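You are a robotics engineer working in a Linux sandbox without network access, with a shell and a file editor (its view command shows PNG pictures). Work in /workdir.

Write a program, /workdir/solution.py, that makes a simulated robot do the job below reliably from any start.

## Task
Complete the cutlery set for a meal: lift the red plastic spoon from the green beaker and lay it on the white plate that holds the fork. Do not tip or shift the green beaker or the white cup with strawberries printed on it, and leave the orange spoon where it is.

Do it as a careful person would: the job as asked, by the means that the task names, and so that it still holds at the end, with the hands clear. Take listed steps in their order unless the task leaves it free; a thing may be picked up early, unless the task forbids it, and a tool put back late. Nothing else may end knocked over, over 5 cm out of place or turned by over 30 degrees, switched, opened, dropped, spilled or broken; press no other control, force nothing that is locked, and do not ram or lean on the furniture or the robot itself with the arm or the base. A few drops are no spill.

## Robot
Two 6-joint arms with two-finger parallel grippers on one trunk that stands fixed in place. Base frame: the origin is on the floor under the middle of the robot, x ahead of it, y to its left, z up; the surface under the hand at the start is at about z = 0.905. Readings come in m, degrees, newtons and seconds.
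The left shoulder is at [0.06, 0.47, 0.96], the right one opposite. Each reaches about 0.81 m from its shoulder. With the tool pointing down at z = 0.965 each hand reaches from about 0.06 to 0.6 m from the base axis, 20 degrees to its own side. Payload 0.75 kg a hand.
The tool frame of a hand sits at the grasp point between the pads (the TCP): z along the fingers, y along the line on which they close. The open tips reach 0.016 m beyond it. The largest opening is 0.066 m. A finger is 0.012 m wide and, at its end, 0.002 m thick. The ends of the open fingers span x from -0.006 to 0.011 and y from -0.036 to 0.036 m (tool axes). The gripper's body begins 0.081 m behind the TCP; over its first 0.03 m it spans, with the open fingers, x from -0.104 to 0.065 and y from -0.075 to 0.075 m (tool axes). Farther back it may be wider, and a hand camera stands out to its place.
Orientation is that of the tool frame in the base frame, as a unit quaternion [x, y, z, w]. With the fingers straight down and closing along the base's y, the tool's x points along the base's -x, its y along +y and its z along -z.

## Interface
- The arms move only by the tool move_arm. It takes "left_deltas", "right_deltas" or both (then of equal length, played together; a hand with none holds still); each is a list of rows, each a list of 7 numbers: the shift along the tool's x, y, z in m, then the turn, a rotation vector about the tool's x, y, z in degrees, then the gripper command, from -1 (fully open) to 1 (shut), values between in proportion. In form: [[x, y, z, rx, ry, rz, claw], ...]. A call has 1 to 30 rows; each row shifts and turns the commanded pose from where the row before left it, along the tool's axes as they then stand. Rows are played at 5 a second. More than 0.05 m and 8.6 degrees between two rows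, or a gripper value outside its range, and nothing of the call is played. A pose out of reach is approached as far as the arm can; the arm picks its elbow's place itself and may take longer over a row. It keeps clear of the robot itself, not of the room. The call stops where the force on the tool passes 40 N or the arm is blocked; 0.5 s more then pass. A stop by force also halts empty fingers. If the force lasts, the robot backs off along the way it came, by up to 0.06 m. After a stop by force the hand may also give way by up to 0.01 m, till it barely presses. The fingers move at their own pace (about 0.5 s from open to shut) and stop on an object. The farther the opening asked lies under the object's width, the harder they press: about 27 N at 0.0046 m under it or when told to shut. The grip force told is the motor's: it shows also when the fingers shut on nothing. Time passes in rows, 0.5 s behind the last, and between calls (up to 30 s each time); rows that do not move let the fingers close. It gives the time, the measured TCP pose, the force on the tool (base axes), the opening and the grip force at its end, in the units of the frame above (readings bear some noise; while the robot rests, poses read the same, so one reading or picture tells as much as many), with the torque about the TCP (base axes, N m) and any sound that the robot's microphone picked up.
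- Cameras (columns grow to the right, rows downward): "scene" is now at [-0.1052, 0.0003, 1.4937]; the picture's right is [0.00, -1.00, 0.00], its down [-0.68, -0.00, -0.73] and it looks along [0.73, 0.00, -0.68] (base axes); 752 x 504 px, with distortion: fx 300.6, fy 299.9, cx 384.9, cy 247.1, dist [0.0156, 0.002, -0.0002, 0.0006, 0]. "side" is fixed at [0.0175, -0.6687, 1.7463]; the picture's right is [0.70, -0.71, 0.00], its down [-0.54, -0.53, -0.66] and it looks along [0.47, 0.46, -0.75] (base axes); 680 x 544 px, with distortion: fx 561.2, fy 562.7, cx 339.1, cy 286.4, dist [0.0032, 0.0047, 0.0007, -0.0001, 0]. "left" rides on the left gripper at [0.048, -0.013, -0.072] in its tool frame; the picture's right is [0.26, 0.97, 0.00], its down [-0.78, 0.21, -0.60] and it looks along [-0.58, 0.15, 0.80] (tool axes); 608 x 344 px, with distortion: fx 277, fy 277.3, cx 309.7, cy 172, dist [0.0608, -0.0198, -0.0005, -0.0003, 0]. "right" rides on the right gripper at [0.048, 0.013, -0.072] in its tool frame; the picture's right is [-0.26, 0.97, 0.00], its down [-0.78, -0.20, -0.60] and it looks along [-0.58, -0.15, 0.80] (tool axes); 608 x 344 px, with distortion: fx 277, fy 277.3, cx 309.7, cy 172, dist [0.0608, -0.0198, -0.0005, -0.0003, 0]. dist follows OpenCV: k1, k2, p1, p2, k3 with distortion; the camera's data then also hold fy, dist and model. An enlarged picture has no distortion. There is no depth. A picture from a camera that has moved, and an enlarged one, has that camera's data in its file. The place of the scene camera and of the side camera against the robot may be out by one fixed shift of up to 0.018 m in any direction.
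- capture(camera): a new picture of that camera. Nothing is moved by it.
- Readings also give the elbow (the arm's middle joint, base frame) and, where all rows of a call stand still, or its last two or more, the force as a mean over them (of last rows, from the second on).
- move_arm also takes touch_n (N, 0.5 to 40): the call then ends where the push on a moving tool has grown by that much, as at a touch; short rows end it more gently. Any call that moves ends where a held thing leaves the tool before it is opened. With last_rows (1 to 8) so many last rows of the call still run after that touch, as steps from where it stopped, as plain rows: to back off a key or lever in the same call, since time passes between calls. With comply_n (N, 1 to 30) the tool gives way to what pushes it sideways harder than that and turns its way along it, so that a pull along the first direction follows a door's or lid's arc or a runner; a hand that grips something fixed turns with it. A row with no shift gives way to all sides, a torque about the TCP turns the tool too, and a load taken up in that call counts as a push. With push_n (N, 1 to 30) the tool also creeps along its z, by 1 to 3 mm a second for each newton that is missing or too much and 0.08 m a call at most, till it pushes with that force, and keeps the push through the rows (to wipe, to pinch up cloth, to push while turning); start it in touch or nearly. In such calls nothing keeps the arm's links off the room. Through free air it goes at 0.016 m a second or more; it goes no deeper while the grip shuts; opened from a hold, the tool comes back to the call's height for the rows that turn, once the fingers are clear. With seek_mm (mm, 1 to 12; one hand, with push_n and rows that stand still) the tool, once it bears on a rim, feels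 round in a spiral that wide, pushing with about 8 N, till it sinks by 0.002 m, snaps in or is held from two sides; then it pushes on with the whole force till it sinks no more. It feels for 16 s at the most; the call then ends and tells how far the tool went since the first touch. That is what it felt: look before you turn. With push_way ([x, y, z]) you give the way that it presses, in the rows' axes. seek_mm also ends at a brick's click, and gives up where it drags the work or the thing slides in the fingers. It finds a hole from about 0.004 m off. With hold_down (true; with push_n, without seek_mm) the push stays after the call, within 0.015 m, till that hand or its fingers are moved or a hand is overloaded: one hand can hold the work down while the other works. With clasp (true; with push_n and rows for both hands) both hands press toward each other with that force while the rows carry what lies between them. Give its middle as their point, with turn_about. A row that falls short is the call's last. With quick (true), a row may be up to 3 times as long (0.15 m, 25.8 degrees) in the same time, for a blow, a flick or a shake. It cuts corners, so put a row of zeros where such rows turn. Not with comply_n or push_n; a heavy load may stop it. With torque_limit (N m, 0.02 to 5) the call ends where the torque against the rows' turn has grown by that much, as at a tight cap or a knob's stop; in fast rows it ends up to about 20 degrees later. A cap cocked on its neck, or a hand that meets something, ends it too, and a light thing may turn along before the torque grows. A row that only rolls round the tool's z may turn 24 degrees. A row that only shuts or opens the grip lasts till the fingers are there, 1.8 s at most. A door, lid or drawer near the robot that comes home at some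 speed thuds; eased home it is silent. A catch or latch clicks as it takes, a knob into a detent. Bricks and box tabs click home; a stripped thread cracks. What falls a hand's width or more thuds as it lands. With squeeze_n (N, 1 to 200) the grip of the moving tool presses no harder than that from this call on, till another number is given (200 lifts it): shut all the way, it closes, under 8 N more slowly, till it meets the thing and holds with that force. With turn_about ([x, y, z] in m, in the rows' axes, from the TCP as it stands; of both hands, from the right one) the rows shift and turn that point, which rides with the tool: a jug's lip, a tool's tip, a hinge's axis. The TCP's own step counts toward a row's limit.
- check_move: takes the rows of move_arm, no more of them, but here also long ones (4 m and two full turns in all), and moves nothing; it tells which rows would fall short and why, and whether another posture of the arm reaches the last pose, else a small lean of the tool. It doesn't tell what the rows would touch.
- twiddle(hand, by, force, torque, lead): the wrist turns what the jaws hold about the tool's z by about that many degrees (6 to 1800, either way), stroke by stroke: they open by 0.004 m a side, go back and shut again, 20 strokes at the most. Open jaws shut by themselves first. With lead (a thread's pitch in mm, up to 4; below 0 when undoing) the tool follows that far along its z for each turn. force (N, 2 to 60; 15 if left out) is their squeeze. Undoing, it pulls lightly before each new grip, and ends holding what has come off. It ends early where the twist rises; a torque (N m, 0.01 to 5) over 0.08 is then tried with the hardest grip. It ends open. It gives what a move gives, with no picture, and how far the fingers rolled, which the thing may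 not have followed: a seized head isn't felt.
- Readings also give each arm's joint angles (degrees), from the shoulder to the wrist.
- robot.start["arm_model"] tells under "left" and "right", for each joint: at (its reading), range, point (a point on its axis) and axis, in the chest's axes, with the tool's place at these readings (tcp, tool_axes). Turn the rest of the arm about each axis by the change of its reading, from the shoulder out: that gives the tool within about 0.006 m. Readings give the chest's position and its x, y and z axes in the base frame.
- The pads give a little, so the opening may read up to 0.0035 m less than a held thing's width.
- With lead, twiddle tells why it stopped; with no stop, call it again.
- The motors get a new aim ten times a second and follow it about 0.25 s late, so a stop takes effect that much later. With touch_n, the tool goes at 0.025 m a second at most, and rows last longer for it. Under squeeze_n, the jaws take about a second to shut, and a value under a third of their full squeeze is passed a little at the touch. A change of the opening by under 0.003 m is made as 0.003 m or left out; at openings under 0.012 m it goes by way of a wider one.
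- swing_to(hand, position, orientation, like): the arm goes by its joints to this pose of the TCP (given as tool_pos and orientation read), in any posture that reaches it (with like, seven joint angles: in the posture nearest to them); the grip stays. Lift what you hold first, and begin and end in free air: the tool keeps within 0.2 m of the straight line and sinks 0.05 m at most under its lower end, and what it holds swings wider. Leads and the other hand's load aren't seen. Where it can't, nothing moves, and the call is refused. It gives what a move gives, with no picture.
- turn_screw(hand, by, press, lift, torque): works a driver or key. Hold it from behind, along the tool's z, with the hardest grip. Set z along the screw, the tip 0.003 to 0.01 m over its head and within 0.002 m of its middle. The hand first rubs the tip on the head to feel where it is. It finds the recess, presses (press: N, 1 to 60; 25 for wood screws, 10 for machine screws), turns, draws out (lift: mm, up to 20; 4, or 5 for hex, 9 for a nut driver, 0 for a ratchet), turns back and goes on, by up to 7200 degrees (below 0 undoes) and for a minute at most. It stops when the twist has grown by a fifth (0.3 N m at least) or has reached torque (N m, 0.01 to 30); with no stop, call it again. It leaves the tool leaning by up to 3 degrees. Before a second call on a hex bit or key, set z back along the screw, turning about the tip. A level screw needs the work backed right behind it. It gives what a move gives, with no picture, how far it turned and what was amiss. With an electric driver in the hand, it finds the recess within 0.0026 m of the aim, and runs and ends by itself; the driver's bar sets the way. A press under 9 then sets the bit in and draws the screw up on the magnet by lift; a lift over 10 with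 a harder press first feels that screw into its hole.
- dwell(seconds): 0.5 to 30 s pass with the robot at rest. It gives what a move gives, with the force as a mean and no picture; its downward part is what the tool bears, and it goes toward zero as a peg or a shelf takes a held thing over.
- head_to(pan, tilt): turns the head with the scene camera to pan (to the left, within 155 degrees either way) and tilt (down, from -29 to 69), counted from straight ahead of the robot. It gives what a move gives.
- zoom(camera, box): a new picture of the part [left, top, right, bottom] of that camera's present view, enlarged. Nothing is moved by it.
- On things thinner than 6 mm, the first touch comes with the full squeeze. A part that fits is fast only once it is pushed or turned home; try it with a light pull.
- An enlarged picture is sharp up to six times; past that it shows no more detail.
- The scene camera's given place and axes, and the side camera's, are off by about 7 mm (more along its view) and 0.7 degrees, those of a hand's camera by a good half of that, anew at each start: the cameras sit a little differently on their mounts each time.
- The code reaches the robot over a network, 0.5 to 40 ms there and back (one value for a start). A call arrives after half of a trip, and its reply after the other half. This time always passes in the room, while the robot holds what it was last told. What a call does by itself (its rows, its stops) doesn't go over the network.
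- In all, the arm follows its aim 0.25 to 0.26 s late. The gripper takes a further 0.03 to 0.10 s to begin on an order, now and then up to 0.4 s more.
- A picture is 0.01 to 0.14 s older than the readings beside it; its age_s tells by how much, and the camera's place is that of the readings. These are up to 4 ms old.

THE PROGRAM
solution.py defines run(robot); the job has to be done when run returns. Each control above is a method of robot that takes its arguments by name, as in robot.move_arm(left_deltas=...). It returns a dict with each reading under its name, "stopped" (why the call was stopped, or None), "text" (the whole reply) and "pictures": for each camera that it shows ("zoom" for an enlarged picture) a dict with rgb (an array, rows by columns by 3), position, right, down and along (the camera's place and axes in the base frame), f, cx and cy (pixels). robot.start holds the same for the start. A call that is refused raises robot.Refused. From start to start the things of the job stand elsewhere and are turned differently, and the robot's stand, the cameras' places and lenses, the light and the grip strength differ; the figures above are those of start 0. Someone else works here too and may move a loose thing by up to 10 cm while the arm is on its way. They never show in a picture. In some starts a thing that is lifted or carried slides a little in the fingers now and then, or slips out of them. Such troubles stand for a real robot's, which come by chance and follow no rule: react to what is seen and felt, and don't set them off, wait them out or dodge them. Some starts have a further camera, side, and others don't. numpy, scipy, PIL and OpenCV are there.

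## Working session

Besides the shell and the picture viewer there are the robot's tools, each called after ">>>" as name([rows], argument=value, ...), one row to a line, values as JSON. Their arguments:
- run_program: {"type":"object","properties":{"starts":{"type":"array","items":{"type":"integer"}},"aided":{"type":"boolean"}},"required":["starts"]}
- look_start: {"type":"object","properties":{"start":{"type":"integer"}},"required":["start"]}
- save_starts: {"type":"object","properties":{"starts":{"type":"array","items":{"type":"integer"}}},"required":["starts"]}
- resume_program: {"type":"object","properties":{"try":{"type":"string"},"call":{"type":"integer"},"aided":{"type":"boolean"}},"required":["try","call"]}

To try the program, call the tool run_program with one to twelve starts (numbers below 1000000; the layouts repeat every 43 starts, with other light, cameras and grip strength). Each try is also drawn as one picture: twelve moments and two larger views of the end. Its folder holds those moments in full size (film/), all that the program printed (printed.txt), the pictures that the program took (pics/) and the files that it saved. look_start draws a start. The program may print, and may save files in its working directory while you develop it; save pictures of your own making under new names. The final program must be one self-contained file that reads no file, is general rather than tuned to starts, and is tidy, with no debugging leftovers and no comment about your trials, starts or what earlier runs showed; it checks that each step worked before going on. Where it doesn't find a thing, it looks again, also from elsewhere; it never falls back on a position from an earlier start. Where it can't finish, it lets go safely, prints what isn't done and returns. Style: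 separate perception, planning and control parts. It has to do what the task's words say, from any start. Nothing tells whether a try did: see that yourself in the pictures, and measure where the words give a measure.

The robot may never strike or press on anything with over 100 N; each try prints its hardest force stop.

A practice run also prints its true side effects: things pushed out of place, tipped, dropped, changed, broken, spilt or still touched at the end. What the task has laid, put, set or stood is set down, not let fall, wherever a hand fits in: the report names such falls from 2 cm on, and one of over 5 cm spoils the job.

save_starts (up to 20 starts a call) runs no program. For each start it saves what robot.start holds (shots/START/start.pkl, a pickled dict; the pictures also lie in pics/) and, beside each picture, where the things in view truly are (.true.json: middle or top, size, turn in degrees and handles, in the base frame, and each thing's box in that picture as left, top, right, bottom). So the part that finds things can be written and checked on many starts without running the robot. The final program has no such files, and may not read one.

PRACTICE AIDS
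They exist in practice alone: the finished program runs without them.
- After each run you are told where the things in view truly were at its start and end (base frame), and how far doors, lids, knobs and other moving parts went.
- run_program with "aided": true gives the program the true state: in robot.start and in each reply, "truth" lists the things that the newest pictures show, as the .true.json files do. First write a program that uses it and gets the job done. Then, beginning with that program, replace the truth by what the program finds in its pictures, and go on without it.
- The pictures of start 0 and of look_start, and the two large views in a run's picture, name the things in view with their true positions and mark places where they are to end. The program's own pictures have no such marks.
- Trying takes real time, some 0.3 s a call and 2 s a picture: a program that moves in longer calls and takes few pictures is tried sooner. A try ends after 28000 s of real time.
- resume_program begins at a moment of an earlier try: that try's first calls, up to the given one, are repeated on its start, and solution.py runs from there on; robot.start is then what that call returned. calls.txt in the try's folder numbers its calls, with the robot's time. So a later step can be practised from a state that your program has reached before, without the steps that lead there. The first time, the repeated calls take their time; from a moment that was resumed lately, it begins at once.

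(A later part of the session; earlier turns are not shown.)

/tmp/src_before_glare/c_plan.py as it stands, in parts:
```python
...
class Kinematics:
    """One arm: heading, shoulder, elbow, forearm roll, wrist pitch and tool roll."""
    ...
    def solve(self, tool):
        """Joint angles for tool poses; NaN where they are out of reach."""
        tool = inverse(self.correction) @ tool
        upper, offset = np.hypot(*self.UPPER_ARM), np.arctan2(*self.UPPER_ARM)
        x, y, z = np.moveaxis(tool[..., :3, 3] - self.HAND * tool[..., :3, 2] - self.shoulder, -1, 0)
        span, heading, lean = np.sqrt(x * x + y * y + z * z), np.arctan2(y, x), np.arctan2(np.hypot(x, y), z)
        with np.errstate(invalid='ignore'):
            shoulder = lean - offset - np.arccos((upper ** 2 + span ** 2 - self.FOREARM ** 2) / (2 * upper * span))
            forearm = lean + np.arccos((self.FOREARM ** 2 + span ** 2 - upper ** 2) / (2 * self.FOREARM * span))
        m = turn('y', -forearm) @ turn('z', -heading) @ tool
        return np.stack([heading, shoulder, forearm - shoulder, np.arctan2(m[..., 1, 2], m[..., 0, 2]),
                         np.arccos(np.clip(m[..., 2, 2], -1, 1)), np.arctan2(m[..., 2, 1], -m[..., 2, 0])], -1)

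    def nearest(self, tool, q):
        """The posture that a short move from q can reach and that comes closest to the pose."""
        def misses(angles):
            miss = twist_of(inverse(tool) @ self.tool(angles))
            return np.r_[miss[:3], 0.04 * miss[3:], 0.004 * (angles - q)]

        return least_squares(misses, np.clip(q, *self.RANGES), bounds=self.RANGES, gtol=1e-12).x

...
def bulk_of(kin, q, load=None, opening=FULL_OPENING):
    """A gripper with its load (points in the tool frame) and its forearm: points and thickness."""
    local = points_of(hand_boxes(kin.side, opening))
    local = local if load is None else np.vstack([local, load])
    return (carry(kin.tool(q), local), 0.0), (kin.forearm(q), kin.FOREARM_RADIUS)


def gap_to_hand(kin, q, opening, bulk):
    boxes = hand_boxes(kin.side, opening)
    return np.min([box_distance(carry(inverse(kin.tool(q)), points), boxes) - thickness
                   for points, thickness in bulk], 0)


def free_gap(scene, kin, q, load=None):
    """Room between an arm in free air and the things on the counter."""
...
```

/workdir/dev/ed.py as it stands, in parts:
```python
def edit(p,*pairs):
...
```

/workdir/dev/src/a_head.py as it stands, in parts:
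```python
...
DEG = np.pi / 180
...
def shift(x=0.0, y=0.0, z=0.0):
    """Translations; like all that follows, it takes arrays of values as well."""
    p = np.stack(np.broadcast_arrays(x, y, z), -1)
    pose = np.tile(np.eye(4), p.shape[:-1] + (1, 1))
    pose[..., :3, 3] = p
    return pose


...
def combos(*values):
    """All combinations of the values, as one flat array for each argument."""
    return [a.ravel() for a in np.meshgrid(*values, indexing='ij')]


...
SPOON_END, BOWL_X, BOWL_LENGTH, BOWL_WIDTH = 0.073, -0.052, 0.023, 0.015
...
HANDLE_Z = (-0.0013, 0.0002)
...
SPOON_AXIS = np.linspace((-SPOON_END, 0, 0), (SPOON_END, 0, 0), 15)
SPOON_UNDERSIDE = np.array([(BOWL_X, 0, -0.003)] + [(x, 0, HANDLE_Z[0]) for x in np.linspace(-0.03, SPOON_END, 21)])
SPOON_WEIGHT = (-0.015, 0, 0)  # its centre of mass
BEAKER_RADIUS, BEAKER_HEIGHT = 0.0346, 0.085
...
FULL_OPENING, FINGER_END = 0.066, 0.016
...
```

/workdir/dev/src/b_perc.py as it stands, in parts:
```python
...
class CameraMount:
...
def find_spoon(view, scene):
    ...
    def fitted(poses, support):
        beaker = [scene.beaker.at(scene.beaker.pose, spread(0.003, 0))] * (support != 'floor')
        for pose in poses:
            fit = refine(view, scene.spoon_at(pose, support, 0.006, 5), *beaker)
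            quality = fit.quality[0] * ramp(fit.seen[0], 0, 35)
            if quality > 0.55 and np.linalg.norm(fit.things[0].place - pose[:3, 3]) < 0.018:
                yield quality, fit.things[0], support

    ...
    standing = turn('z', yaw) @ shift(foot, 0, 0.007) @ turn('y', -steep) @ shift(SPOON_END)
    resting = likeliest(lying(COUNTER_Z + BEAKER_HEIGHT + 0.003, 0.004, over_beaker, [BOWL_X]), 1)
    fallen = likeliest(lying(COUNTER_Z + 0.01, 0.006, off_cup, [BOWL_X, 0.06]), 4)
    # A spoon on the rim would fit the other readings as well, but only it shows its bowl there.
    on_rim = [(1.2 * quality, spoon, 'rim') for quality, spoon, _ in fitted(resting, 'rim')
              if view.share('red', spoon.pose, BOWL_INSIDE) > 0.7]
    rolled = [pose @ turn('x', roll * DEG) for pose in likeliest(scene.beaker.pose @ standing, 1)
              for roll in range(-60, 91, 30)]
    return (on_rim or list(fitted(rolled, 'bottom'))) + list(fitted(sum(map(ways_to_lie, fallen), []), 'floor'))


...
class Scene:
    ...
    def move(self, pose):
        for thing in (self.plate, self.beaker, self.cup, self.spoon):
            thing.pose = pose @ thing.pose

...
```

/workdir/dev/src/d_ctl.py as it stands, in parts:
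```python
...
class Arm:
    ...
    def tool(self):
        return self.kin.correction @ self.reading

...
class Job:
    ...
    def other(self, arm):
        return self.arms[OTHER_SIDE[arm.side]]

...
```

```bash
cd /workdir && sed -n 830,1215p solution.py
```

```text
    Failing that, the wrist turns before or after the arm, or the way has a detour at one end.
    """
    def over(lift):
        first, last = kin.raised(start, lift), kin.raised(goal, lift)
        fold = min(goal[2], 60 * DEG) - start[2]
        if start[2] > 48 * DEG or fold < 8 * DEG:
            return [first, last]
        # The shoulder rests while a stretched arm folds: the friction of both reads as a collision.
        folded = first + fold * np.array([0, -0.6, 1, 0, 0, 0])
        return [first + kin.SHOULDER_STEP * (folded[1] - first[1] - 3 * DEG), folded, last]

    def routes():
        yield from map(over, np.arange(0, 0.16, 0.03))
        for lift in (0, 0.05, 0.1):
            first, last = kin.raised(start, lift), kin.raised(goal, lift)
            yield [first, np.r_[first[:3], last[3:]], last]
            yield [first, np.r_[last[:3], first[3:]], last]
        yield from map(over, (0.2, 0.25))
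        for detour in np.random.default_rng(0).normal(size=(60, 6)) * (8, 10, 18, 10, 15, 10) * DEG:
            yield [start + detour, kin.raised(goal, 0.06)]
            yield [kin.raised(start, 0.06), goal + detour]

    if not np.isfinite(goal).all():
        raise Setback(f'the {kin.side} hand cannot reach there')
    low, high = np.min([ROUTE_RANGES[0], start, goal], 0), np.max([ROUTE_RANGES[1], start, goal], 0)
    wanted, best, best_gap = min(0.04, gap_of(start) - 0.003, gap_of(goal) - 0.003), None, -np.inf
    for waypoints in routes():
        waypoints = [*np.clip(waypoints, low, high), goal]
        legs = zip([start] + waypoints, waypoints)
        gap = gap_of(np.vstack([np.linspace(a, b, int(np.abs(b - a).max() / (4 * DEG)) + 5)
                                for a, b in legs])).min()
        if gap >= wanted:
            return waypoints
        if gap > best_gap:
            best, best_gap = waypoints, gap
    if best_gap < min(0.005, wanted - 0.01):
        raise Setback(f'there is no clear way for the {kin.side} arm')
    return best


# ---- Grasps -------------------------------------------------------------------------

GRASP_OPENING = 0.04
EMPTY_OPENING, FACE_OPENING = 0.0012, 0.0055  # shut jaws hold nothing, or the handle's faces, under these
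# Between these two ranges the jaws would flip the spoon over, and the spoon would kick the beaker.
EDGE_ROLLS, FACE_ROLLS = [*range(-12, 13, 4)], [*range(-90, -59, 6), *range(60, 91, 6)]
PINCH = np.array([0.003, 0, 0.007])  # where the spoon is to sit, in the tool frame


@dataclass
class Grasps:
    """Ways to pinch the spoon, given in its frame; one way or an array of them."""
    x: np.ndarray      # place along the spoon
    roll: np.ndarray   # about the handle; 0 pinches its edges, 90 degrees its faces
    lean: np.ndarray   # of the hand toward the handle's end
    flip: np.ndarray   # half a turn about the fingers
    skew: np.ndarray   # of the jaws against the spoon's length

    def __getitem__(self, k):
        return Grasps(self.x[k], self.roll[k], self.lean[k], self.flip[k], self.skew[k])

    def tool(self, back=0.0):
        """The tool in the spoon's frame, so far back along its way in."""
        height = np.where(self.x < HANDLE_X[0], 0.0065, 0.0025 * np.abs(np.sin(self.roll)))
        lean = turn('y', self.lean / 2)
        return (shift(self.x, 0, height) @ turn('z', self.skew) @ turn('x', -self.roll) @ lean @ shift(z=back)
                @ lean @ turn('x', np.pi) @ turn('z', self.flip) @ shift(*-PINCH))

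    def squared(self):
        """The grasp as it ends up once the pads have turned the spoon flat against them."""
        return replace(self, roll=np.round(self.roll / (np.pi / 2)) * np.pi / 2, skew=0 * self.skew)

    def angle_to(self, grasp):
        turned = (inverse(grasp.tool()) @ self.tool())[:, :3, :3]
        return np.arccos(np.clip((np.trace(turned, axis1=1, axis2=2) - 1) / 2, -1, 1))

    def clears_spoon(self, side):
        return box_distance(carry(inverse(self.tool()), SPOON_AXIS),
                            hand_boxes(side, GRASP_OPENING)[:BODY_BOXES]) > 0.018


def seatings(grip, opening):
    """How the spoon may sit in jaws that are shut to this opening, the likeliest way first.

    The pads centre it and square it up; a thin handle may also topple between them.
    """
    along = carry(inverse(grip), [PINCH])[0, 0]
    x, _, z = carry(grip, [(along, 0, 0)])[0]
    square = shift(x, 0, z) @ turn('y', np.arctan2(-grip[2, 0], grip[0, 0]))
    roll = np.arctan2(*(inverse(square) @ grip)[[2, 1], 1])
    rolls = sorted(np.array((90, 270) if opening < FACE_OPENING else (0, 180)) * DEG,
                   key=lambda angle: -np.cos(angle - roll))
    nearer, farther = square @ turn('x', np.array(rolls)) @ shift(-along)
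    return [nearer, grip if np.cos(rolls[0] - roll) > 0.7 else farther]


def all_grasps(places, rolls, leans=range(-54, 67, 6), skews=(0,)):
    rolls, leans, skews = (np.array(angles) * DEG for angles in (rolls, leans, skews))
    return Grasps(*combos(places, rolls, leans, (0, np.pi), skews))


def grasp_costs(scene, kin, table):
    """How hard each grasp in the table is for this arm, where the spoon now lies."""
    tools, by_bowl = scene.spoon.pose @ table.tool(), table.x < HANDLE_X[0]
    cost = kin.strain(kin.solve(tools)) + (table.lean / DEG / 70) ** 2 + 0.3 * (table.x > 0.052)
    if scene.by_beaker:
        cost += (1.2 * (np.abs(table.roll) > 45 * DEG) + ((table.roll - table.squared().roll) / DEG / 21) ** 2
                 + (table.skew / DEG / 18) ** 2 + 1.2 * by_bowl)
    else:
        # Only level jaws get both fingertips down beside something that lies flat.
        cost += (tools[:, 2, 1] / 0.08) ** 2 + (table.skew / DEG / 35) ** 2 + 1.0 * ~by_bowl
    chosen = np.argsort(cost)[:2500]
    chosen = chosen[np.isfinite(cost[chosen]) & table[chosen].clears_spoon(kin.side)]
    gap = np.full(len(cost), -1.0)
    gap[chosen] = np.min([arm_gap(scene, kin, scene.spoon.pose @ table[chosen].tool(back), GRASP_OPENING)
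                          for back in (0, 0.035)], 0)
    return cost + 1.6 * crowding(gap, 0.0025, 0.016)


def onward_cost(scene, kin, grasp, spots):
    """How hard it is to get the spoon onto the plate once it is held in this way."""
    grip = inverse(grasp.tool())
    ends = all_grasps((-0.012, 0.06), (0,), leans=(-27, 0, 27))
    room = crowding(room_to_take(kin.side, grip, ends).max(), 0.008, 0.03)
    passing = (1.7 if kin.side == 'right' else 4.5) + min(room, 2.5)
    return min(passing, plan_lay(scene, kin, grip, spots, thorough=False)[0] / 2)


def plan_pick(scene, kins, tried=(), near=None):
    """The arm and the grasp with which to take the spoon from where it is, or None.

    It shuns grasps that were tried in vain and, if asked to, keeps near one.
    """
    if scene.by_beaker:
        tables = [all_grasps((-0.012, 0.012, 0.02, 0.03, 0.04, 0.05, 0.058), EDGE_ROLLS + FACE_ROLLS),
                  all_grasps((-0.046, -0.04), (-6, 0, 6), range(-54, 67, 3), range(-24, 25, 6))]
    else:
        tables = [all_grasps((BOWL_X, -0.01, 0.01, 0.03, 0.05), (0,), skews=range(-45, 46, 9))]
    spots, options = plate_spots(scene, 20), []
    for kin, table in product(kins, tables):
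        if near is not None:
            table = table[table.angle_to(near) < 25 * DEG]
        cost = grasp_costs(scene, kin, table)
        cost += sum(0.8 * (table.angle_to(grasp) < 30 * DEG) for grasp in tried)
        held, ranked = table.squared(), np.argsort(cost)
        kinds = np.c_[held.x, held.roll, held.lean, held.flip][ranked]
        options += [(cost[k], kin, table[k]) for k in ranked[np.unique(kinds, axis=0, return_index=True)[1]]]
    best, least = None, np.inf
    for cost, kin, grasp in sorted(options, key=lambda option: option[0]):
        if cost >= least:
            break
        cost += onward_cost(scene, kin, grasp.squared(), spots)
        if cost < least:
            best, least = (kin, grasp), cost
    return best


def in_sight(side, tools, points, opening):
    """The share of the points that the hand camera sees from each tool pose."""
    def picture(p):
        p = (p * (1, 1 if side == 'right' else -1, 1) - HAND_CAMERA) @ HAND_CAMERA_AXES.T
        return p[..., :2] / np.maximum(p[..., 2:], 0.01)

    seen = picture(carry(inverse(tools), points))
    share = ramp(1.05 - np.abs(seen[..., 0]), 0, 0.4) * ramp(0.6 - np.abs(seen[..., 1]), 0, 0.2)
    for piece in map(picture, finger_pieces(opening)):
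        share *= ramp(outside_by(piece[hull_of(piece)], seen), -0.04, 0.12)
    return share.mean(-1)


HAND_CAMERA = np.array([0.048, 0.013, -0.072])  # of the right hand; the left is its mirror image
HAND_CAMERA_AXES = np.array([[-0.26, 0.97, 0], [-0.78, -0.2, -0.6], [-0.58, -0.15, 0.8]])


def plan_look(kin, things, grasp, gap_of, seed):
    """A posture near that of the grasp, well clear of all, from which the things are seen."""
    spoon = things[0].pose
    backed = kin.solve(spoon @ grasp.tool(0.08))
    if not np.isfinite(backed).all():
        backed = kin.raised(kin.solve(spoon @ grasp.tool()), 0.08)
    scatter = np.array([3, 7, 14, 12, 16, 14]) * DEG
    q = backed + np.random.default_rng(seed).normal(size=(3000, 6)) * scatter
    tools = kin.tool(q)
    sights = np.vstack([carry(spoon, SPOON_AXIS)] + [thing.points[::12] for thing in things[1:]])
    camera = carry(inverse(spoon) @ tools, [HAND_CAMERA * (1, kin.sign, 1)])[:, 0]
    distance = np.linalg.norm(camera, axis=1)
    cost = (kin.strain(q) / 3 + 0.1 * (((q - backed) / scatter) ** 2).sum(1) + 12 * distance
            - 7 * in_sight(kin.side, tools, sights, FULL_OPENING)
            - 3 * np.minimum(np.abs(camera[:, 2]) / distance, 0.6))
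    chosen = np.argsort(cost)[:500]
    cost = cost[chosen] + crowding(gap_of(q[chosen]), 0.035, 0.06)
    return q[chosen[cost.argmin()]] if np.isfinite(cost.min()) else kin.raised(backed, 0.05)


# ---- Laying down and handing over ---------------------------------------------------

def plate_spots(scene, step=10):
    """Poses of the spoon on the plate and clear of the fork, with a cost for each."""
    x, y, yaw = combos(np.arange(-0.03, 0.031, 0.015), np.arange(-0.06, 0.061, 0.015), np.arange(0, 360, step) * DEG)
    poses = scene.plate.pose @ shift(x, y) @ turn('z', yaw)
    axis = carry(poses, SPOON_AXIS)
    edge = PLATE_RADIUS - np.linalg.norm(axis - scene.plate.place, axis=-1).max(-1)
    fork = np.abs(carry(inverse(scene.plate.pose), axis)[..., 1] - scene.fork_y).min(-1)
    cost = (crowding(edge, 0.025, 0.05) + crowding(fork, 0.035, 0.06) + 0.8 * np.abs(np.sin(yaw))
            + (np.hypot(x, y) / 0.04) ** 2)
    return poses[np.isfinite(cost)], cost[np.isfinite(cost)]


def counter_spots(scene):
    """Poses of the spoon on the bare counter to either side of the plate, the nearer the better."""
    x, y, yaw = combos((-0.05, 0), np.arange(-0.6, 0.21, 0.05), np.arange(0, 360, 15) * DEG)
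    poses = shift(x, y) @ shift(*scene.plate.place) @ turn('z', yaw)
    axis = carry(poses, SPOON_AXIS)
    bare = (scene.floor(axis).max(-1) <= COUNTER_Z) & (vessel_gap(scene, axis) > 0.03)
    return poses[bare], 4 * np.abs(y[bare])


def plan_lay(scene, kin, grip, spots, thorough=True):
    """The cost and the tool pose at which the held spoon touches down on one of the spots."""
    poses, cost = spots
    if not len(poses):
        return np.inf, None
    tilts = ((-12, -4, 4), range(-60, 61, 15), (0, 180)) if thorough else ((-4,), (-52, 0, 52), (0,))
    k, pitch, roll, over = combos(np.arange(len(poses)), *(np.array(angles) * DEG for angles in tilts))
    tilt = turn('y', pitch) @ turn('x', roll + over)
    lowest = np.vstack([np.vstack(SPOON.pieces)[::4], carry(inverse(grip), fingertips(0.012))])
    height = -carry(tilt, lowest)[..., 2].min(-1)
    tools = shift(z=scene.floor(poses[k, :3, 3]) - COUNTER_Z + height) @ poses[k] @ tilt @ inverse(grip)
    cost = (cost[k] + kin.strain(kin.solve(tools)) + crowding(0.022 - height, 0, 0.01)
            + (roll / DEG / 42) ** 2 + ((pitch / DEG + 4) / 14) ** 2 + 8 * (over > 0))
    jaws = np.abs(tools[:, 2, 1])  # the sine of the jaws' slope
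    cost += 2 * jaws ** 2 + np.where(jaws > 0.72, np.inf, 0)
    chosen = np.argsort(cost)[:600 if thorough else 40]
    cost = cost[chosen] + crowding(arm_gap(scene, kin, tools[chosen], 0.03), 0.005, 0.02)
    return cost.min(), tools[chosen[cost.argmin()]]


def room_to_take(giving_side, grip, table):
    """Room between the giving hand and the other, as that comes in for each of the grasps."""
    points = points_of(hand_boxes(OTHER_SIDE[giving_side], GRASP_OPENING))
    return np.min([box_distance(carry(grip @ table.tool(back), points), hand_boxes(giving_side, 0.012))
                   for back in (0, 0.035)], 0)


def taking_grasps(giver, grip, taker):
    """The best grasps by the edges and by the faces for the taking hand, each with a cost."""
    for rolls, count in (((-10, -5, 0, 5, 10), 50), ((-100, -90, -80, 80, 90, 100), 30)):
        table = all_grasps(np.arange(-0.012, 0.061, 0.008), rolls, range(-45, 46, 9))
        table = table[table.clears_spoon(taker.side)]
        cost = (crowding(room_to_take(giver.side, grip, table), 0.008, 0.03)
                + ((table.roll - table.squared().roll) / DEG / 22) ** 2 + (table.lean / DEG / 60) ** 2
                - in_sight(taker.side, table.tool(0.03), SPOON_AXIS, GRASP_OPENING))
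        yield from ((table[k], cost[k]) for k in np.argsort(cost)[:count] if np.isfinite(cost[k]))


def plan_hand_over(scene, giver, grip, taker, seed):
    """The cost, the giver's posture and the taker's grasp for passing the spoon in the air."""
    random = np.random.default_rng(seed)
    x, y, z = random.uniform((-0.08, -0.12, 0.1), (0.0, 0.16, 0.25), (16000, 3)).T
    poses = shift(scene.plate.place[0] + x, y, COUNTER_Z + z)
    poses[:, :3, :3] = Rotation.from_quat(random.normal(size=(len(x), 4))).as_matrix()
    giving, leaving = (giver.solve(poses @ inverse(grip) @ shift(z=-back)) for back in (0, 0.07))
    base = giver.strain(giving) + giver.strain(leaving) / 2 + 4 * z - 4 * x
    usable = np.argsort(base)[:1800]
    usable = usable[np.isfinite(base[usable])]
    room = free_gap(scene, giver, giving[usable], carry(grip, SPOON_AXIS))
    poses, giving, base = poses[usable], giving[usable], base[usable] + crowding(room, 0.035, 0.06)
    spots, options = plate_spots(scene, 20), []
    for grasp, cost in taking_grasps(giver, grip, taker):
        taking = taker.solve(poses @ grasp.tool())
        total = (base + cost + taker.strain(taking) + taker.strain(taker.solve(poses @ grasp.tool(0.05))) / 2
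                 + min(plan_lay(scene, taker, inverse(grasp.squared().tool()), spots, False)[0], 8))
        options += [(total[j], giving[j], taking[j], grasp) for j in np.argsort(total)[:12] if np.isfinite(total[j])]
    for cost, give, take, grasp in sorted(options, key=lambda option: option[0]):
        forearms = np.linalg.norm(giver.forearm(give)[:, None] - taker.forearm(take), axis=-1).min()
        gaps = (forearms - 2 * giver.FOREARM_RADIUS,
                gap_to_hand(giver, give, FULL_OPENING, bulk_of(taker, take)[1:]),
                gap_to_hand(taker, take, FULL_OPENING, bulk_of(giver, give)[1:]))
        if min(gaps) > 0.08 and free_gap(scene, taker, take) > 0.035:
            return cost, give, grasp
    return np.inf, None, None


# ======================================================================================
# Control
# ======================================================================================

GENTLE_SQUEEZE, FULL_SQUEEZE = 4, 200


class Arm:
    """Drives one soft arm by joint targets and keeps track of what it holds."""
    # How far the aim has to lead a joint whose angle is to grow, or to shrink.
    LEAD_GROWING = np.array([0.05, -0.5, 0.0, 0.0, 0.1, 0.0]) * DEG
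    LEAD_SHRINKING = np.array([-0.05, -2.4, -0.7, 0.0, -0.1, 0.0]) * DEG

    def __init__(self, robot, side):
        self.robot, self.side, self.kin = robot, side, Kinematics(side)
        self.note(robot.start)
        self.aim, self.opening_aim = self.joints, FULL_OPENING
        self.grip = None  # the held spoon's pose in the tool frame
        self.rest = self.kin.solve(shift(0.27, self.kin.shoulder[1], 1.14) @ turn('y', np.pi))
        self.lookout = np.array([20, -15, 85, 0, 95, -65]) * self.kin.mirror * DEG  # overlooks the counter
        self.mount = CameraMount()
        self.mount.learn(View(robot.start['pictures'][side]), self.reading, self.opening)

    def note(self, reply):
        self.joints = np.delete(reply[f'{self.side}_joint angles'], 2) * self.kin.mirror * DEG
        self.opening = reply[f'{self.side}_opening']
        self.reading = shift(*reply[f'{self.side}_tool_pos'])
        self.reading[:3, :3] = Rotation.from_quat(reply[f'{self.side}_orientation']).as_matrix()

    @property
    def tool(self):
        return self.kin.correction @ self.reading

    @property
    def load(self):
        return None if self.grip is None else carry(self.grip, SPOON_AXIS)

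    def posture_for(self, tool):
        """The posture for a tool pose close to the present one."""
        q = self.kin.nearest(tool, self.joints)
        if np.linalg.norm((self.kin.tool(q) - tool)[:3, 3]) > 0.004:
            raise Setback(f'the {self.side} hand cannot reach there')
        return q

    # ---- Moving ---------------------------------------------------------------------

    def swing(self, q):
        """Sets the robot's own aim outright, so that it agrees with the one kept here."""
        tool = inverse(self.kin.correction) @ self.kin.tool(q)
        self.note(self.robot.swing_to(hand=self.side, position=tool[:3, 3].tolist(),
                                      orientation=Rotation.from_matrix(tool[:3, :3]).as_quat().tolist(),
                                      like=np.insert(q * self.kin.mirror / DEG, 2, 0).tolist()))
        self.aim = q

    def play(self, twists, **options):
        claw = 1 - 2 * self.opening_aim / FULL_OPENING
        rows = [[*map(float, t[:3]), *map(float, t[3:] / DEG), claw] for t in twists]
        reply = self.robot.move_arm(**{f'{self.side}_deltas': rows}, **options)
        self.note(reply)
        return reply['stopped']

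    def steps_along(self, path):
        tools = self.kin.tool(np.array(path))
        return np.array([twist_of(step) for step in inverse(tools[:-1]) @ tools[1:]])

    def follow(self, aims, stride):
        """Leads the aim through these postures; tells whether it got through unstopped."""
        path = [self.aim]
        for q in aims:
            steps = 8 * self.steps_along(np.linspace(path[-1], q, 9))
            count = max(np.linalg.norm(steps[:, :3], axis=1).max() / stride,
                        np.linalg.norm(steps[:, 3:], axis=1).max() / (8 * DEG))
            path += list(np.linspace(path[-1], q, int(count) + 2)[1:])
        for k in range(0, len(path) - 1, 30):
            stopped = self.play(self.steps_along(path[k:k + 31]))
            self.aim = path[k:k + 31][-1]
            if stopped or np.abs(self.aim - self.joints)[:3].max() > 8 * DEG:
                print(f'The {self.side} arm fell short: {stopped or "it does not follow"}')
                self.aim = self.joints
                if self.grip is not None:
                    self.check_grip()
                return False
        return True

    def move(self, waypoints, stride=0.03):
        """Takes the joints through the waypoints, each time taking up their slack first."""
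        aims, here, lead = [], self.joints, self.aim - self.joints
        for q in waypoints:
            lead = np.where(q > here + 0.06 * DEG, np.maximum(lead, self.LEAD_GROWING),
                            np.where(q < here - 0.06 * DEG, np.minimum(lead, self.LEAD_SHRINKING), lead))
            if np.abs(q - here).max() > 0.06 * DEG:
                aims += [here + lead, q + lead]
            here = q
        return self.follow(aims, stride)

    def settle(self, q, within, stride=0.012):
        """Goes a short way to the posture and corrects what the joints fall short."""
        for _ in range(5):
            miss = twist_of(inverse(self.kin.tool(q)) @ self.kin.tool(self.joints))
            if np.linalg.norm(miss[:3]) < within and np.linalg.norm(miss[3:]) < 1.2 * DEG:
                return
            self.move([q], stride)
```

```bash
cd /workdir && sed -n 1215,1600p solution.py
```

```text
    def travel(self, goal, gap_of):
        for _ in range(3):
            if self.move(plan_route(self.kin, self.joints, goal, gap_of)):
                return
        raise Setback(f'the {self.side} arm does not get through')

    def slide(self, way):
        """Shifts the hand along a straight line, as well as the joints' ranges allow."""
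        self.move([self.kin.nearest(shift(*(k * way)) @ self.tool, self.joints) for k in (0.3, 0.6, 1)], 0.015)

    def rise(self, height):
        goal = self.kin.raised(self.joints, height)
        for _ in range(4):
            if self.move([goal], 0.015):
                return

    def touch_down(self, farthest):
        """Lowers the hand by the shoulder; tells whether it met a surface within that way."""
        def lag():
            return self.tool[2, 3] - self.kin.tool(self.aim)[2, 3]

        lowest = self.tool[2, 3] - farthest
        self.move([self.kin.raised(self.joints, -0.004)], 0.006)
        free_lag = lag()
        while self.kin.tool(self.aim)[2, 3] + free_lag > lowest:
            if not self.follow([self.kin.raised(self.aim, -0.004)], 0.006) or lag() - free_lag > 0.005:
                return True
        return False

    def ease_off(self):
        """Takes the fingertips just clear of the surface on which they bear."""
        clear = self.tool[2, 3] + 0.0008
        self.move([self.kin.raised(self.joints, 0.001)], 0.012)
        for _ in range(8):
            if self.tool[2, 3] > clear:
                return
            self.follow([self.kin.raised(self.aim, 0.002)], 0.006)

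    # ---- The gripper and its camera -------------------------------------------------

    def open_to(self, opening):
        self.opening_aim = opening
        self.play(np.zeros((3, 6)))

    def shut(self):
        """Closes the fingers slowly, so that a light thing is not flicked away."""
        self.opening_aim = 0.0
        self.play(np.zeros((8, 6)), squeeze_n=GENTLE_SQUEEZE)
        self.play(np.zeros((3, 6)), squeeze_n=FULL_SQUEEZE)

    def view(self):
        view = View(self.robot.capture(camera=self.side)['pictures'][self.side])
        if self.opening_aim >= GRASP_OPENING:
            self.mount.learn(view, self.reading, self.opening)
        return self.mount.set_right(view).moved(self.kin.correction)

    def covers(self):
        return [carry(self.tool, piece) for piece in finger_pieces(self.opening)]

    def locate_by(self, things, doubt, least_match):
        """Corrects the hand's pose, which may be off by doubt, by its view of the things."""
        sigma = np.repeat([doubt, 280 * DEG * doubt], 3)
        held = [] if self.grip is None else [carry(self.tool @ self.grip, piece) for piece in SPOON.pieces]
        fit = search_outlines(self.view(), things, self.tool, sigma, 6000 * doubt + 9, self.covers() + held)
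        jump = np.linalg.norm(carry(fit.correction, [things[0].place])[0] - things[0].place)
        if fit.match < least_match or jump > 4 * doubt:
            return None
        self.kin.correction = fit.correction @ self.kin.correction
        return fit

    def check_grip(self, expected=None):
        """Looks how the spoon sits in the fingers; a Setback if it is not there."""
        view, guesses = self.view(), seatings(self.grip if expected is None else expected, self.opening)
        along = np.r_[0.006, 1e-4, 1e-4, 10 * DEG, 1e-3, 1e-3]
        swivel = 10 if self.opening > 2 * HANDLE_WIDTH[1] else 2  # a round bowl may sit askew
        play = np.r_[0.004, 0.001, 0.004, np.array([swivel, 12, swivel]) * DEG]
        fit, rival = (search_outlines(view, [SPOON.at(self.tool @ guess, along)], self.tool @ shift(*PINCH),
                                      play, 40, self.covers()) for guess in guesses)
        fit = rival if rival.match > fit.match + 0.1 else fit
        if fit.match > 0.55:
            self.grip = inverse(fit.correction @ self.tool) @ fit.things[0].pose
        elif self.opening > EMPTY_OPENING:
            self.grip = guesses[0]
        else:
            self.grip = None
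            raise Setback(f'the {self.side} hand does not hold the spoon')

    def slippage(self):
        """Looks how far any part of the spoon has moved in the fingers."""
        before = SPOON.at(self.grip).points
        self.check_grip()
        return np.linalg.norm(SPOON.at(self.grip).points - before, axis=1).max()


MOST_STEPS, MOST_SETBACKS = 24, 8


class Job:
    """The steps of the task, each checked, and begun anew where it did not work."""

    def __init__(self, robot):
        self.robot = robot
        self.arms = {side: Arm(robot, side) for side in ('left', 'right')}
        self.scene = None
        self.survey_shift = np.zeros(2)  # what the hands have learnt of the fixed cameras' error
        self.laid = False
        self.setbacks = 0
        self.failed_passes = 0  # hand-overs that failed with the spoon held as it now is
        self.tried = []  # grasps that failed on the spoon where it now lies

    @property
    def holder(self):
        return next((arm for arm in self.arms.values() if arm.grip is not None), None)

    def other(self, arm):
        return self.arms[OTHER_SIDE[arm.side]]

    def room_for(self, arm):
        """A function that gives the room round this arm in any posture."""
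        other = self.other(arm)
        others_bulk = bulk_of(other.kin, other.joints, other.load, other.opening)

        def gap_of(q):
            return np.min([free_gap(self.scene, arm.kin, q, arm.load),
                           gap_to_hand(arm.kin, q, FULL_OPENING, others_bulk),
                           gap_to_hand(other.kin, other.joints, other.opening, bulk_of(arm.kin, q, arm.load))], 0)

        return gap_of

    def travel(self, arm, q):
        arm.kin.correction = np.eye(4)
        arm.travel(q, self.room_for(arm))

    def park(self, arm):
        if np.abs(arm.joints - arm.rest).max() > 5 * DEG:
            self.travel(arm, arm.rest)
            arm.swing(arm.rest)
        if arm.opening_aim < FULL_OPENING:
            arm.open_to(FULL_OPENING)

    # ---- Looking --------------------------------------------------------------------

    def picture_of(self, camera, area):
        """An enlarged view of an area of the counter."""
        whole = View(self.robot.capture(camera=camera)['pictures'][camera])
        corners = whole.project(np.stack(combos(*np.transpose(area), (COUNTER_Z, COUNTER_Z + 0.1)), -1))
        box = np.clip([corners.min(0), corners.max(0)], 0, whole.size).astype(int)
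        picture = self.robot.zoom(camera=camera, box=box.ravel().tolist())['pictures']['zoom']
        return View(picture).moved(shift(*self.survey_shift))

    def viewpoints(self):
        """Views of the counter: the usual one first, then from elsewhere."""
        self.robot.head_to(pan=0, tilt=42)
        yield self.picture_of('scene', INNER_AREA)
        yield self.picture_of('scene', WORK_AREA)
        if 'side' in self.robot.start['pictures']:
            yield self.picture_of('side', WORK_AREA)
        for arm in reversed(self.arms.values()):
            self.travel(arm, arm.lookout)
            view = arm.view()
            self.park(arm)
            yield view

    def survey(self):
        for arm in self.arms.values():
            self.park(arm)
        scene = Scene()
        for view in self.viewpoints():
            scene.complete_from(view)
            if scene.certainty > 0.72:
                break
        if scene.missing():
            raise Setback(f'not found: {", ".join(scene.missing())}')
        if self.scene and np.linalg.norm(scene.spoon.place - self.scene.spoon.place) > 0.04:
            self.tried = []
        self.scene = scene

    def check_unmoved(self):
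        now = Scene()
        now.complete_from(self.picture_of('scene', INNER_AREA))
        if now.differs_from(self.scene):
            self.tried = []
            raise Setback('something on the counter has been moved')

    # ---- Taking the spoon -----------------------------------------------------------

    @staticmethod
    def sight(arm, things, doubt, least_match):
        """Sets the hand's pose right against the spoon, which is the first of the things."""
        fit = arm.locate_by(things, doubt, least_match)
        if fit is None:
            raise Setback(f'the {arm.side} hand does not see the spoon where it should be')
        things[0] = fit.things[0].at(fit.things[0].pose, things[0].sigma / 2)

    def look_for(self, arm, grasp, things):
        self.travel(arm, plan_look(arm.kin, things, grasp, self.room_for(arm), self.setbacks))
        self.sight(arm, things, 0.015, 0.6)

    def close_on(self, arm, grasp, things):
        """Brings the open fingers round the spoon, by sight, and shuts them."""
        def approach(back, within, stride):
            arm.settle(arm.posture_for(things[0].pose @ grasp.tool(back)), within, stride)

        arm.opening_aim = GRASP_OPENING
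        approach(0.05, 0.02, 0.02)
        approach(0.035, 0.004, 0.012)
        way_out = arm.joints
        try:
            self.sight(arm, things, 0.006, 0.45)
            approach(0.016, 0.002, 0.012)
            self.sight(arm, things, 0.003, 0.35)
            tips = carry(things[0].pose @ grasp.tool(), fingertips(GRASP_OPENING))
            if (tips[:, 2] > self.scene.floor(tips) + 0.001).all():
                approach(0.002, 0.0015, 0.006)
                self.sight(arm, things, 0.002, 0.3)
                approach(0, 0.002, 0.006)
            else:
                arm.touch_down(0.02)  # it meets nothing where the spoon overhangs the counter
        except Setback:
            arm.move([way_out], 0.012)
            raise
        arm.shut()

    def choose_grasp(self):
        """A spoon that seems just out of reach may be nearer than the survey has it."""
        for _ in range(4):
            choice = plan_pick(self.scene, [arm.kin for arm in self.arms.values()], self.tried)
            if choice:
                return self.arms[choice[0].side], choice[1]
            self.scene.move(shift(-0.012))
        raise Setback('no hand can reach the red spoon safely')

    def pick(self):
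        scene, surveyed = self.scene, self.scene.spoon.place
        arm, grasp = self.choose_grasp()
        self.tried.append(grasp)
        things = [scene.spoon_at(scene.spoon.pose, scene.support, 0.003, 2),
                  scene.beaker if scene.by_beaker else scene.plate.at(scene.plate.pose, spread(0.004, 0))]
        self.look_for(arm, grasp, things)
        self.check_unmoved()
        scene.spoon = things[0]
        choice = plan_pick(scene, [arm.kin], near=grasp)
        if not choice:
            raise Setback(f'seen from near, the spoon is out of reach for the {arm.side} hand')
        grasp, self.laid = choice[1], False
        try:
            self.close_on(arm, grasp, things)
            if scene.support == 'bottom':
                middle = scene.beaker.place - carry(things[0].pose, SPOON_AXIS)[0]
                arm.slide(np.r_[middle[:2], BEAKER_HEIGHT])
        finally:
            arm.rise(0.08)
        reached = carry(inverse(arm.kin.correction), [scene.spoon.place])[0]
        self.survey_shift += (reached - surveyed)[:2]
        scene.move(shift(*(reached - scene.spoon.place)[:2]))
        arm.check_grip(inverse(grasp.tool()))
        scene.support, self.tried, self.failed_passes = 'hand', [], 0

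    def hand_over(self, giver, posture, grasp):
        taker = self.other(giver)
        self.travel(giver, posture)
        giver.settle(posture, 0.005)
        if giver.slippage() > 0.019:
            return
        self.failed_passes += 1
        fingers = [carry(inverse(giver.grip), piece) for piece in finger_pieces(giver.opening)]
        things = [replace(SPOON.at(giver.tool @ giver.grip), screens=fingers)]
        self.look_for(taker, grasp, things)
        self.close_on(taker, grasp, things)
        try:
            taker.check_grip(inverse(grasp.tool()))
        except Setback:
            self.withdraw(taker, inverse(grasp.tool()))
            raise
        self.failed_passes = 0
        self.withdraw(giver, giver.grip)
        self.park(giver)
        taker.check_grip()

    @staticmethod
    def withdraw(arm, grip):
        """Opens a hand and backs it off the spoon, which the other hand holds."""
        away = np.array([0, 0, -1.0]) + grip[:3, 0] * grip[2, 0] / 2
        arm.grip = None
        arm.open_to(max(0.034, arm.opening + 0.016))
        arm.slide(0.07 * arm.tool[:3, :3] @ away)

    # ---- Laying it down -------------------------------------------------------------

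    def follow_plate(self):
        """Looks whether the plate has been moved, and takes its new place if so."""
        place = self.scene.plate.place
        found = find_plate(self.picture_of('scene', [place[:2] - 0.23, place[:2] + 0.23]))
        if found is None or np.linalg.norm(found[0].place - place) < 0.012:
            return False
        self.scene.plate, self.scene.fork_y = found
        return True

    def lay(self, arm, spots_of):
        def hover():
            cost, tool = plan_lay(self.scene, arm.kin, arm.grip, spots_of(self.scene))
            if not np.isfinite(cost):
                raise Setback('the spoon cannot be laid down as it is held')
            self.travel(arm, arm.kin.raised(arm.kin.solve(tool), 0.1))
            return tool

        tool, slipped = hover(), arm.slippage() > 0.012
        if self.follow_plate() or slipped:
            tool = hover()
        by_faces = abs(arm.grip[1, 2]) > abs(arm.grip[1, 1])
        arm.locate_by([self.scene.plate], 0.015, 0.6)
        try:
            arm.settle(arm.kin.raised(arm.posture_for(tool), 0.025), 0.005)
            if not arm.touch_down(0.05):
                raise Setback('no surface was felt where it should be')
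            if (arm.opening < FACE_OPENING) != by_faces or arm.opening < EMPTY_OPENING:
                raise Setback('the spoon has toppled or slipped in the fingers')
        except Setback:
            arm.rise(0.1)
            arm.check_grip()
            raise
        arm.ease_off()
        arm.grip = None
        arm.open_to(arm.opening + 0.016)
        arm.rise(0.08)

    # ---- The whole ------------------------------------------------------------------

    def bring_to_plate(self, arm):
        """Lays the spoon there, passes it to the other hand, or sets it down to take it anew."""
        other = self.other(arm)
        self.park(other)
        arm.kin.correction = np.eye(4)
        laying = plan_lay(self.scene, arm.kin, arm.grip, plate_spots(self.scene))[0]
        if laying > 3.5 and self.failed_passes < 3:
            passing, *how = plan_hand_over(self.scene, arm.kin, arm.grip, other.kin, self.setbacks)
            if passing + 1.5 < laying:
                return self.hand_over(arm, *how)
        self.lay(arm, plate_spots if np.isfinite(laying) else counter_spots)
        self.laid = np.isfinite(laying)

    def step(self):
        """Takes the next step; tells whether the job is seen to be done."""
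        if self.holder:
            self.bring_to_plate(self.holder)
            return False
        self.survey()
        if self.laid and self.scene.spoon_is_on_plate:
            return True
        self.pick()
        return False

    def attempt(self, action, *args):
        try:
            return action(*args)
        except (Setback, ValueError, self.robot.Refused) as why:
            print(f'Setback: {why}')
            self.setbacks += 1

    def give_up(self):
        """Sets the spoon down, if it is held, and takes the hands away."""
        for spots_of in (plate_spots, counter_spots):
            if self.holder:
                self.attempt(self.lay, self.holder, spots_of)
        for arm in self.arms.values():
            if arm.grip is None:
                self.attempt(self.park, arm)
        print('Not done: the red spoon has not been laid on the plate.')

    def carry_out(self):
        for arm in self.arms.values():
            self.attempt(arm.swing, arm.rest)
        for _ in range(MOST_STEPS):
            if self.attempt(self.step):
                print('The red spoon lies on the plate.')
                return
            if self.setbacks > MOST_SETBACKS:
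                break
        self.give_up()


def run(robot):
    Job(robot).carry_out()
```

```bash
cd /workdir && cat > /tmp/tidy.py <<'EOF'
import sys; sys.path.insert(0,'dev')
from ed import edit
edit('a_head.py',
("SPOON_UNDERSIDE = np.array([(BOWL_X, 0, -0.003)] + [(x, 0, HANDLE_Z[0]) for x in np.linspace(-0.03, SPOON_END, 21)])",
 "SPOON_UNDERSIDE = np.array([(BOWL_X, 0, -0.003)]\n                           + [(x, 0, HANDLE_Z[0]) for x in np.linspace(-0.03, SPOON_END, 21)])"))
edit('b_perc.py',
("    return (on_rim or list(fitted(rolled, 'bottom'))) + list(fitted(sum(map(ways_to_lie, fallen), []), 'floor'))",
 "    on_floor = list(fitted(sum(map(ways_to_lie, fallen), []), 'floor'))\n    return (on_rim or list(fitted(rolled, 'bottom'))) + on_floor"))
edit('c_plan.py',
("""            shoulder = lean - offset - np.arccos((upper ** 2 + span ** 2 - self.FOREARM ** 2) / (2 * upper * span))
            forearm = lean + np.arccos((self.FOREARM ** 2 + span ** 2 - upper ** 2) / (2 * self.FOREARM * span))
""",
"""            surplus = upper ** 2 - self.FOREARM ** 2
            shoulder = lean - offset - np.arccos((span ** 2 + surplus) / (2 * upper * span))
            forearm = lean + np.arccos((span ** 2 - surplus) / (2 * self.FOREARM * span))
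"""),
("""        return np.stack([heading, shoulder, forearm - shoulder, np.arctan2(m[..., 1, 2], m[..., 0, 2]),
                         np.arccos(np.clip(m[..., 2, 2], -1, 1)), np.arctan2(m[..., 2, 1], -m[..., 2, 0])], -1)
""",
"""        twist, roll = np.arctan2(m[..., 1, 2], m[..., 0, 2]), np.arctan2(m[..., 2, 1], -m[..., 2, 0])
        pitch = np.arccos(np.clip(m[..., 2, 2], -1, 1))
        return np.stack([heading, shoulder, forearm - shoulder, twist, pitch, roll], -1)
"""),
("    x, y, yaw = combos(np.arange(-0.03, 0.031, 0.015), np.arange(-0.06, 0.061, 0.015), np.arange(0, 360, step) * DEG)",
 "    x, y, yaw = combos(np.arange(-0.03, 0.031, 0.015), np.arange(-0.06, 0.061, 0.015),\n                       np.arange(0, 360, step) * DEG)"),
("        options += [(total[j], giving[j], taking[j], grasp) for j in np.argsort(total)[:12] if np.isfinite(total[j])]",
 "        options += [(total[j], giving[j], taking[j], grasp)\n                    for j in np.argsort(total)[:12] if np.isfinite(total[j])]"))
edit('d_ctl.py',
("        self.move([self.kin.nearest(shift(*(k * way)) @ self.tool, self.joints) for k in (0.3, 0.6, 1)], 0.015)",
 "        stations = [shift(*(share * way)) @ self.tool for share in (0.3, 0.6, 1)]\n        self.move([self.kin.nearest(tool, self.joints) for tool in stations], 0.015)"),
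("""            return np.min([free_gap(self.scene, arm.kin, q, arm.load),
                           gap_to_hand(arm.kin, q, FULL_OPENING, others_bulk),
                           gap_to_hand(other.kin, other.joints, other.opening, bulk_of(arm.kin, q, arm.load))], 0)
""",
"""            own_bulk = bulk_of(arm.kin, q, arm.load)
            return np.min([free_gap(self.scene, arm.kin, q, arm.load),
                           gap_to_hand(arm.kin, q, FULL_OPENING, others_bulk),
                           gap_to_hand(other.kin, other.joints, other.opening, own_bulk)], 0)
"""))
EOF
cp solution.py /tmp/solution_before_tidy.py; python3 /tmp/tidy.py && python3 dev/build.py clean && awk 'length>110{print FILENAME": "FNR": "length}' solution.py; diff /tmp/solution_before_tidy.py solution.py; python3 - <<'EOF'
import importlib.util, numpy as np
def load(p,n):
    s=importlib.util.spec_from_file_location(n,p); m=importlib.util.module_from_spec(s)
    import sys; sys.modules[n]=m; s.loader.exec_module(m); return m
a=load('/tmp/solution_before_tidy.py','a'); b=load('/workdir/solution.py','b')
q=np.random.default_rng(0).uniform([-1,-.5,.4,-2,.2,-2],[1,1,2,2,1.8,2],(500,6))
ka,kb=a.Kinematics('left'),b.Kinematics('left')
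print(np.nanmax(np.abs(ka.solve(ka.tool(q))-kb.solve(kb.tool(q)))))
EOF
```

```text
112c112,113
< SPOON_UNDERSIDE = np.array([(BOWL_X, 0, -0.003)] + [(x, 0, HANDLE_Z[0]) for x in np.linspace(-0.03, SPOON_END, 21)])
---
> SPOON_UNDERSIDE = np.array([(BOWL_X, 0, -0.003)]
>                            + [(x, 0, HANDLE_Z[0]) for x in np.linspace(-0.03, SPOON_END, 21)])
603c604,605
<     return (on_rim or list(fitted(rolled, 'bottom'))) + list(fitted(sum(map(ways_to_lie, fallen), []), 'floor'))
---
>     on_floor = list(fitted(sum(map(ways_to_lie, fallen), []), 'floor'))
>     return (on_rim or list(fitted(rolled, 'bottom'))) + on_floor
708,709c710,712
<             shoulder = lean - offset - np.arccos((upper ** 2 + span ** 2 - self.FOREARM ** 2) / (2 * upper * span))
<             forearm = lean + np.arccos((self.FOREARM ** 2 + span ** 2 - upper ** 2) / (2 * self.FOREARM * span))
---
>             surplus = upper ** 2 - self.FOREARM ** 2
>             shoulder = lean - offset - np.arccos((span ** 2 + surplus) / (2 * upper * span))
>             forearm = lean + np.arccos((span ** 2 - surplus) / (2 * self.FOREARM * span))
711,712c714,716
<         return np.stack([heading, shoulder, forearm - shoulder, np.arctan2(m[..., 1, 2], m[..., 0, 2]),
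<                          np.arccos(np.clip(m[..., 2, 2], -1, 1)), np.arctan2(m[..., 2, 1], -m[..., 2, 0])], -1)
---
>         twist, roll = np.arctan2(m[..., 1, 2], m[..., 0, 2]), np.arctan2(m[..., 2, 1], -m[..., 2, 0])
>         pitch = np.arccos(np.clip(m[..., 2, 2], -1, 1))
>         return np.stack([heading, shoulder, forearm - shoulder, twist, pitch, roll], -1)
1028c1032,1033
<     x, y, yaw = combos(np.arange(-0.03, 0.031, 0.015), np.arange(-0.06, 0.061, 0.015), np.arange(0, 360, step) * DEG)
---
>     x, y, yaw = combos(np.arange(-0.03, 0.031, 0.015), np.arange(-0.06, 0.061, 0.015),
>                        np.arange(0, 360, step) * DEG)
1102c1107,1108
<         options += [(total[j], giving[j], taking[j], grasp) for j in np.argsort(total)[:12] if np.isfinite(total[j])]
---
>         options += [(total[j], giving[j], taking[j], grasp)
>                     for j in np.argsort(total)[:12] if np.isfinite(total[j])]
1224c1230,1231
<         self.move([self.kin.nearest(shift(*(k * way)) @ self.tool, self.joints) for k in (0.3, 0.6, 1)], 0.015)
---
>         stations = [shift(*(share * way)) @ self.tool for share in (0.3, 0.6, 1)]
>         self.move([self.kin.nearest(tool, self.joints) for tool in stations], 0.015)
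1338a1346
>             own_bulk = bulk_of(arm.kin, q, arm.load)
1341c1349
<                            gap_to_hand(other.kin, other.joints, other.opening, bulk_of(arm.kin, q, arm.load))], 0)
---
>                            gap_to_hand(other.kin, other.joints, other.opening, own_bulk)], 0)
1.3322676295501878e-15
```

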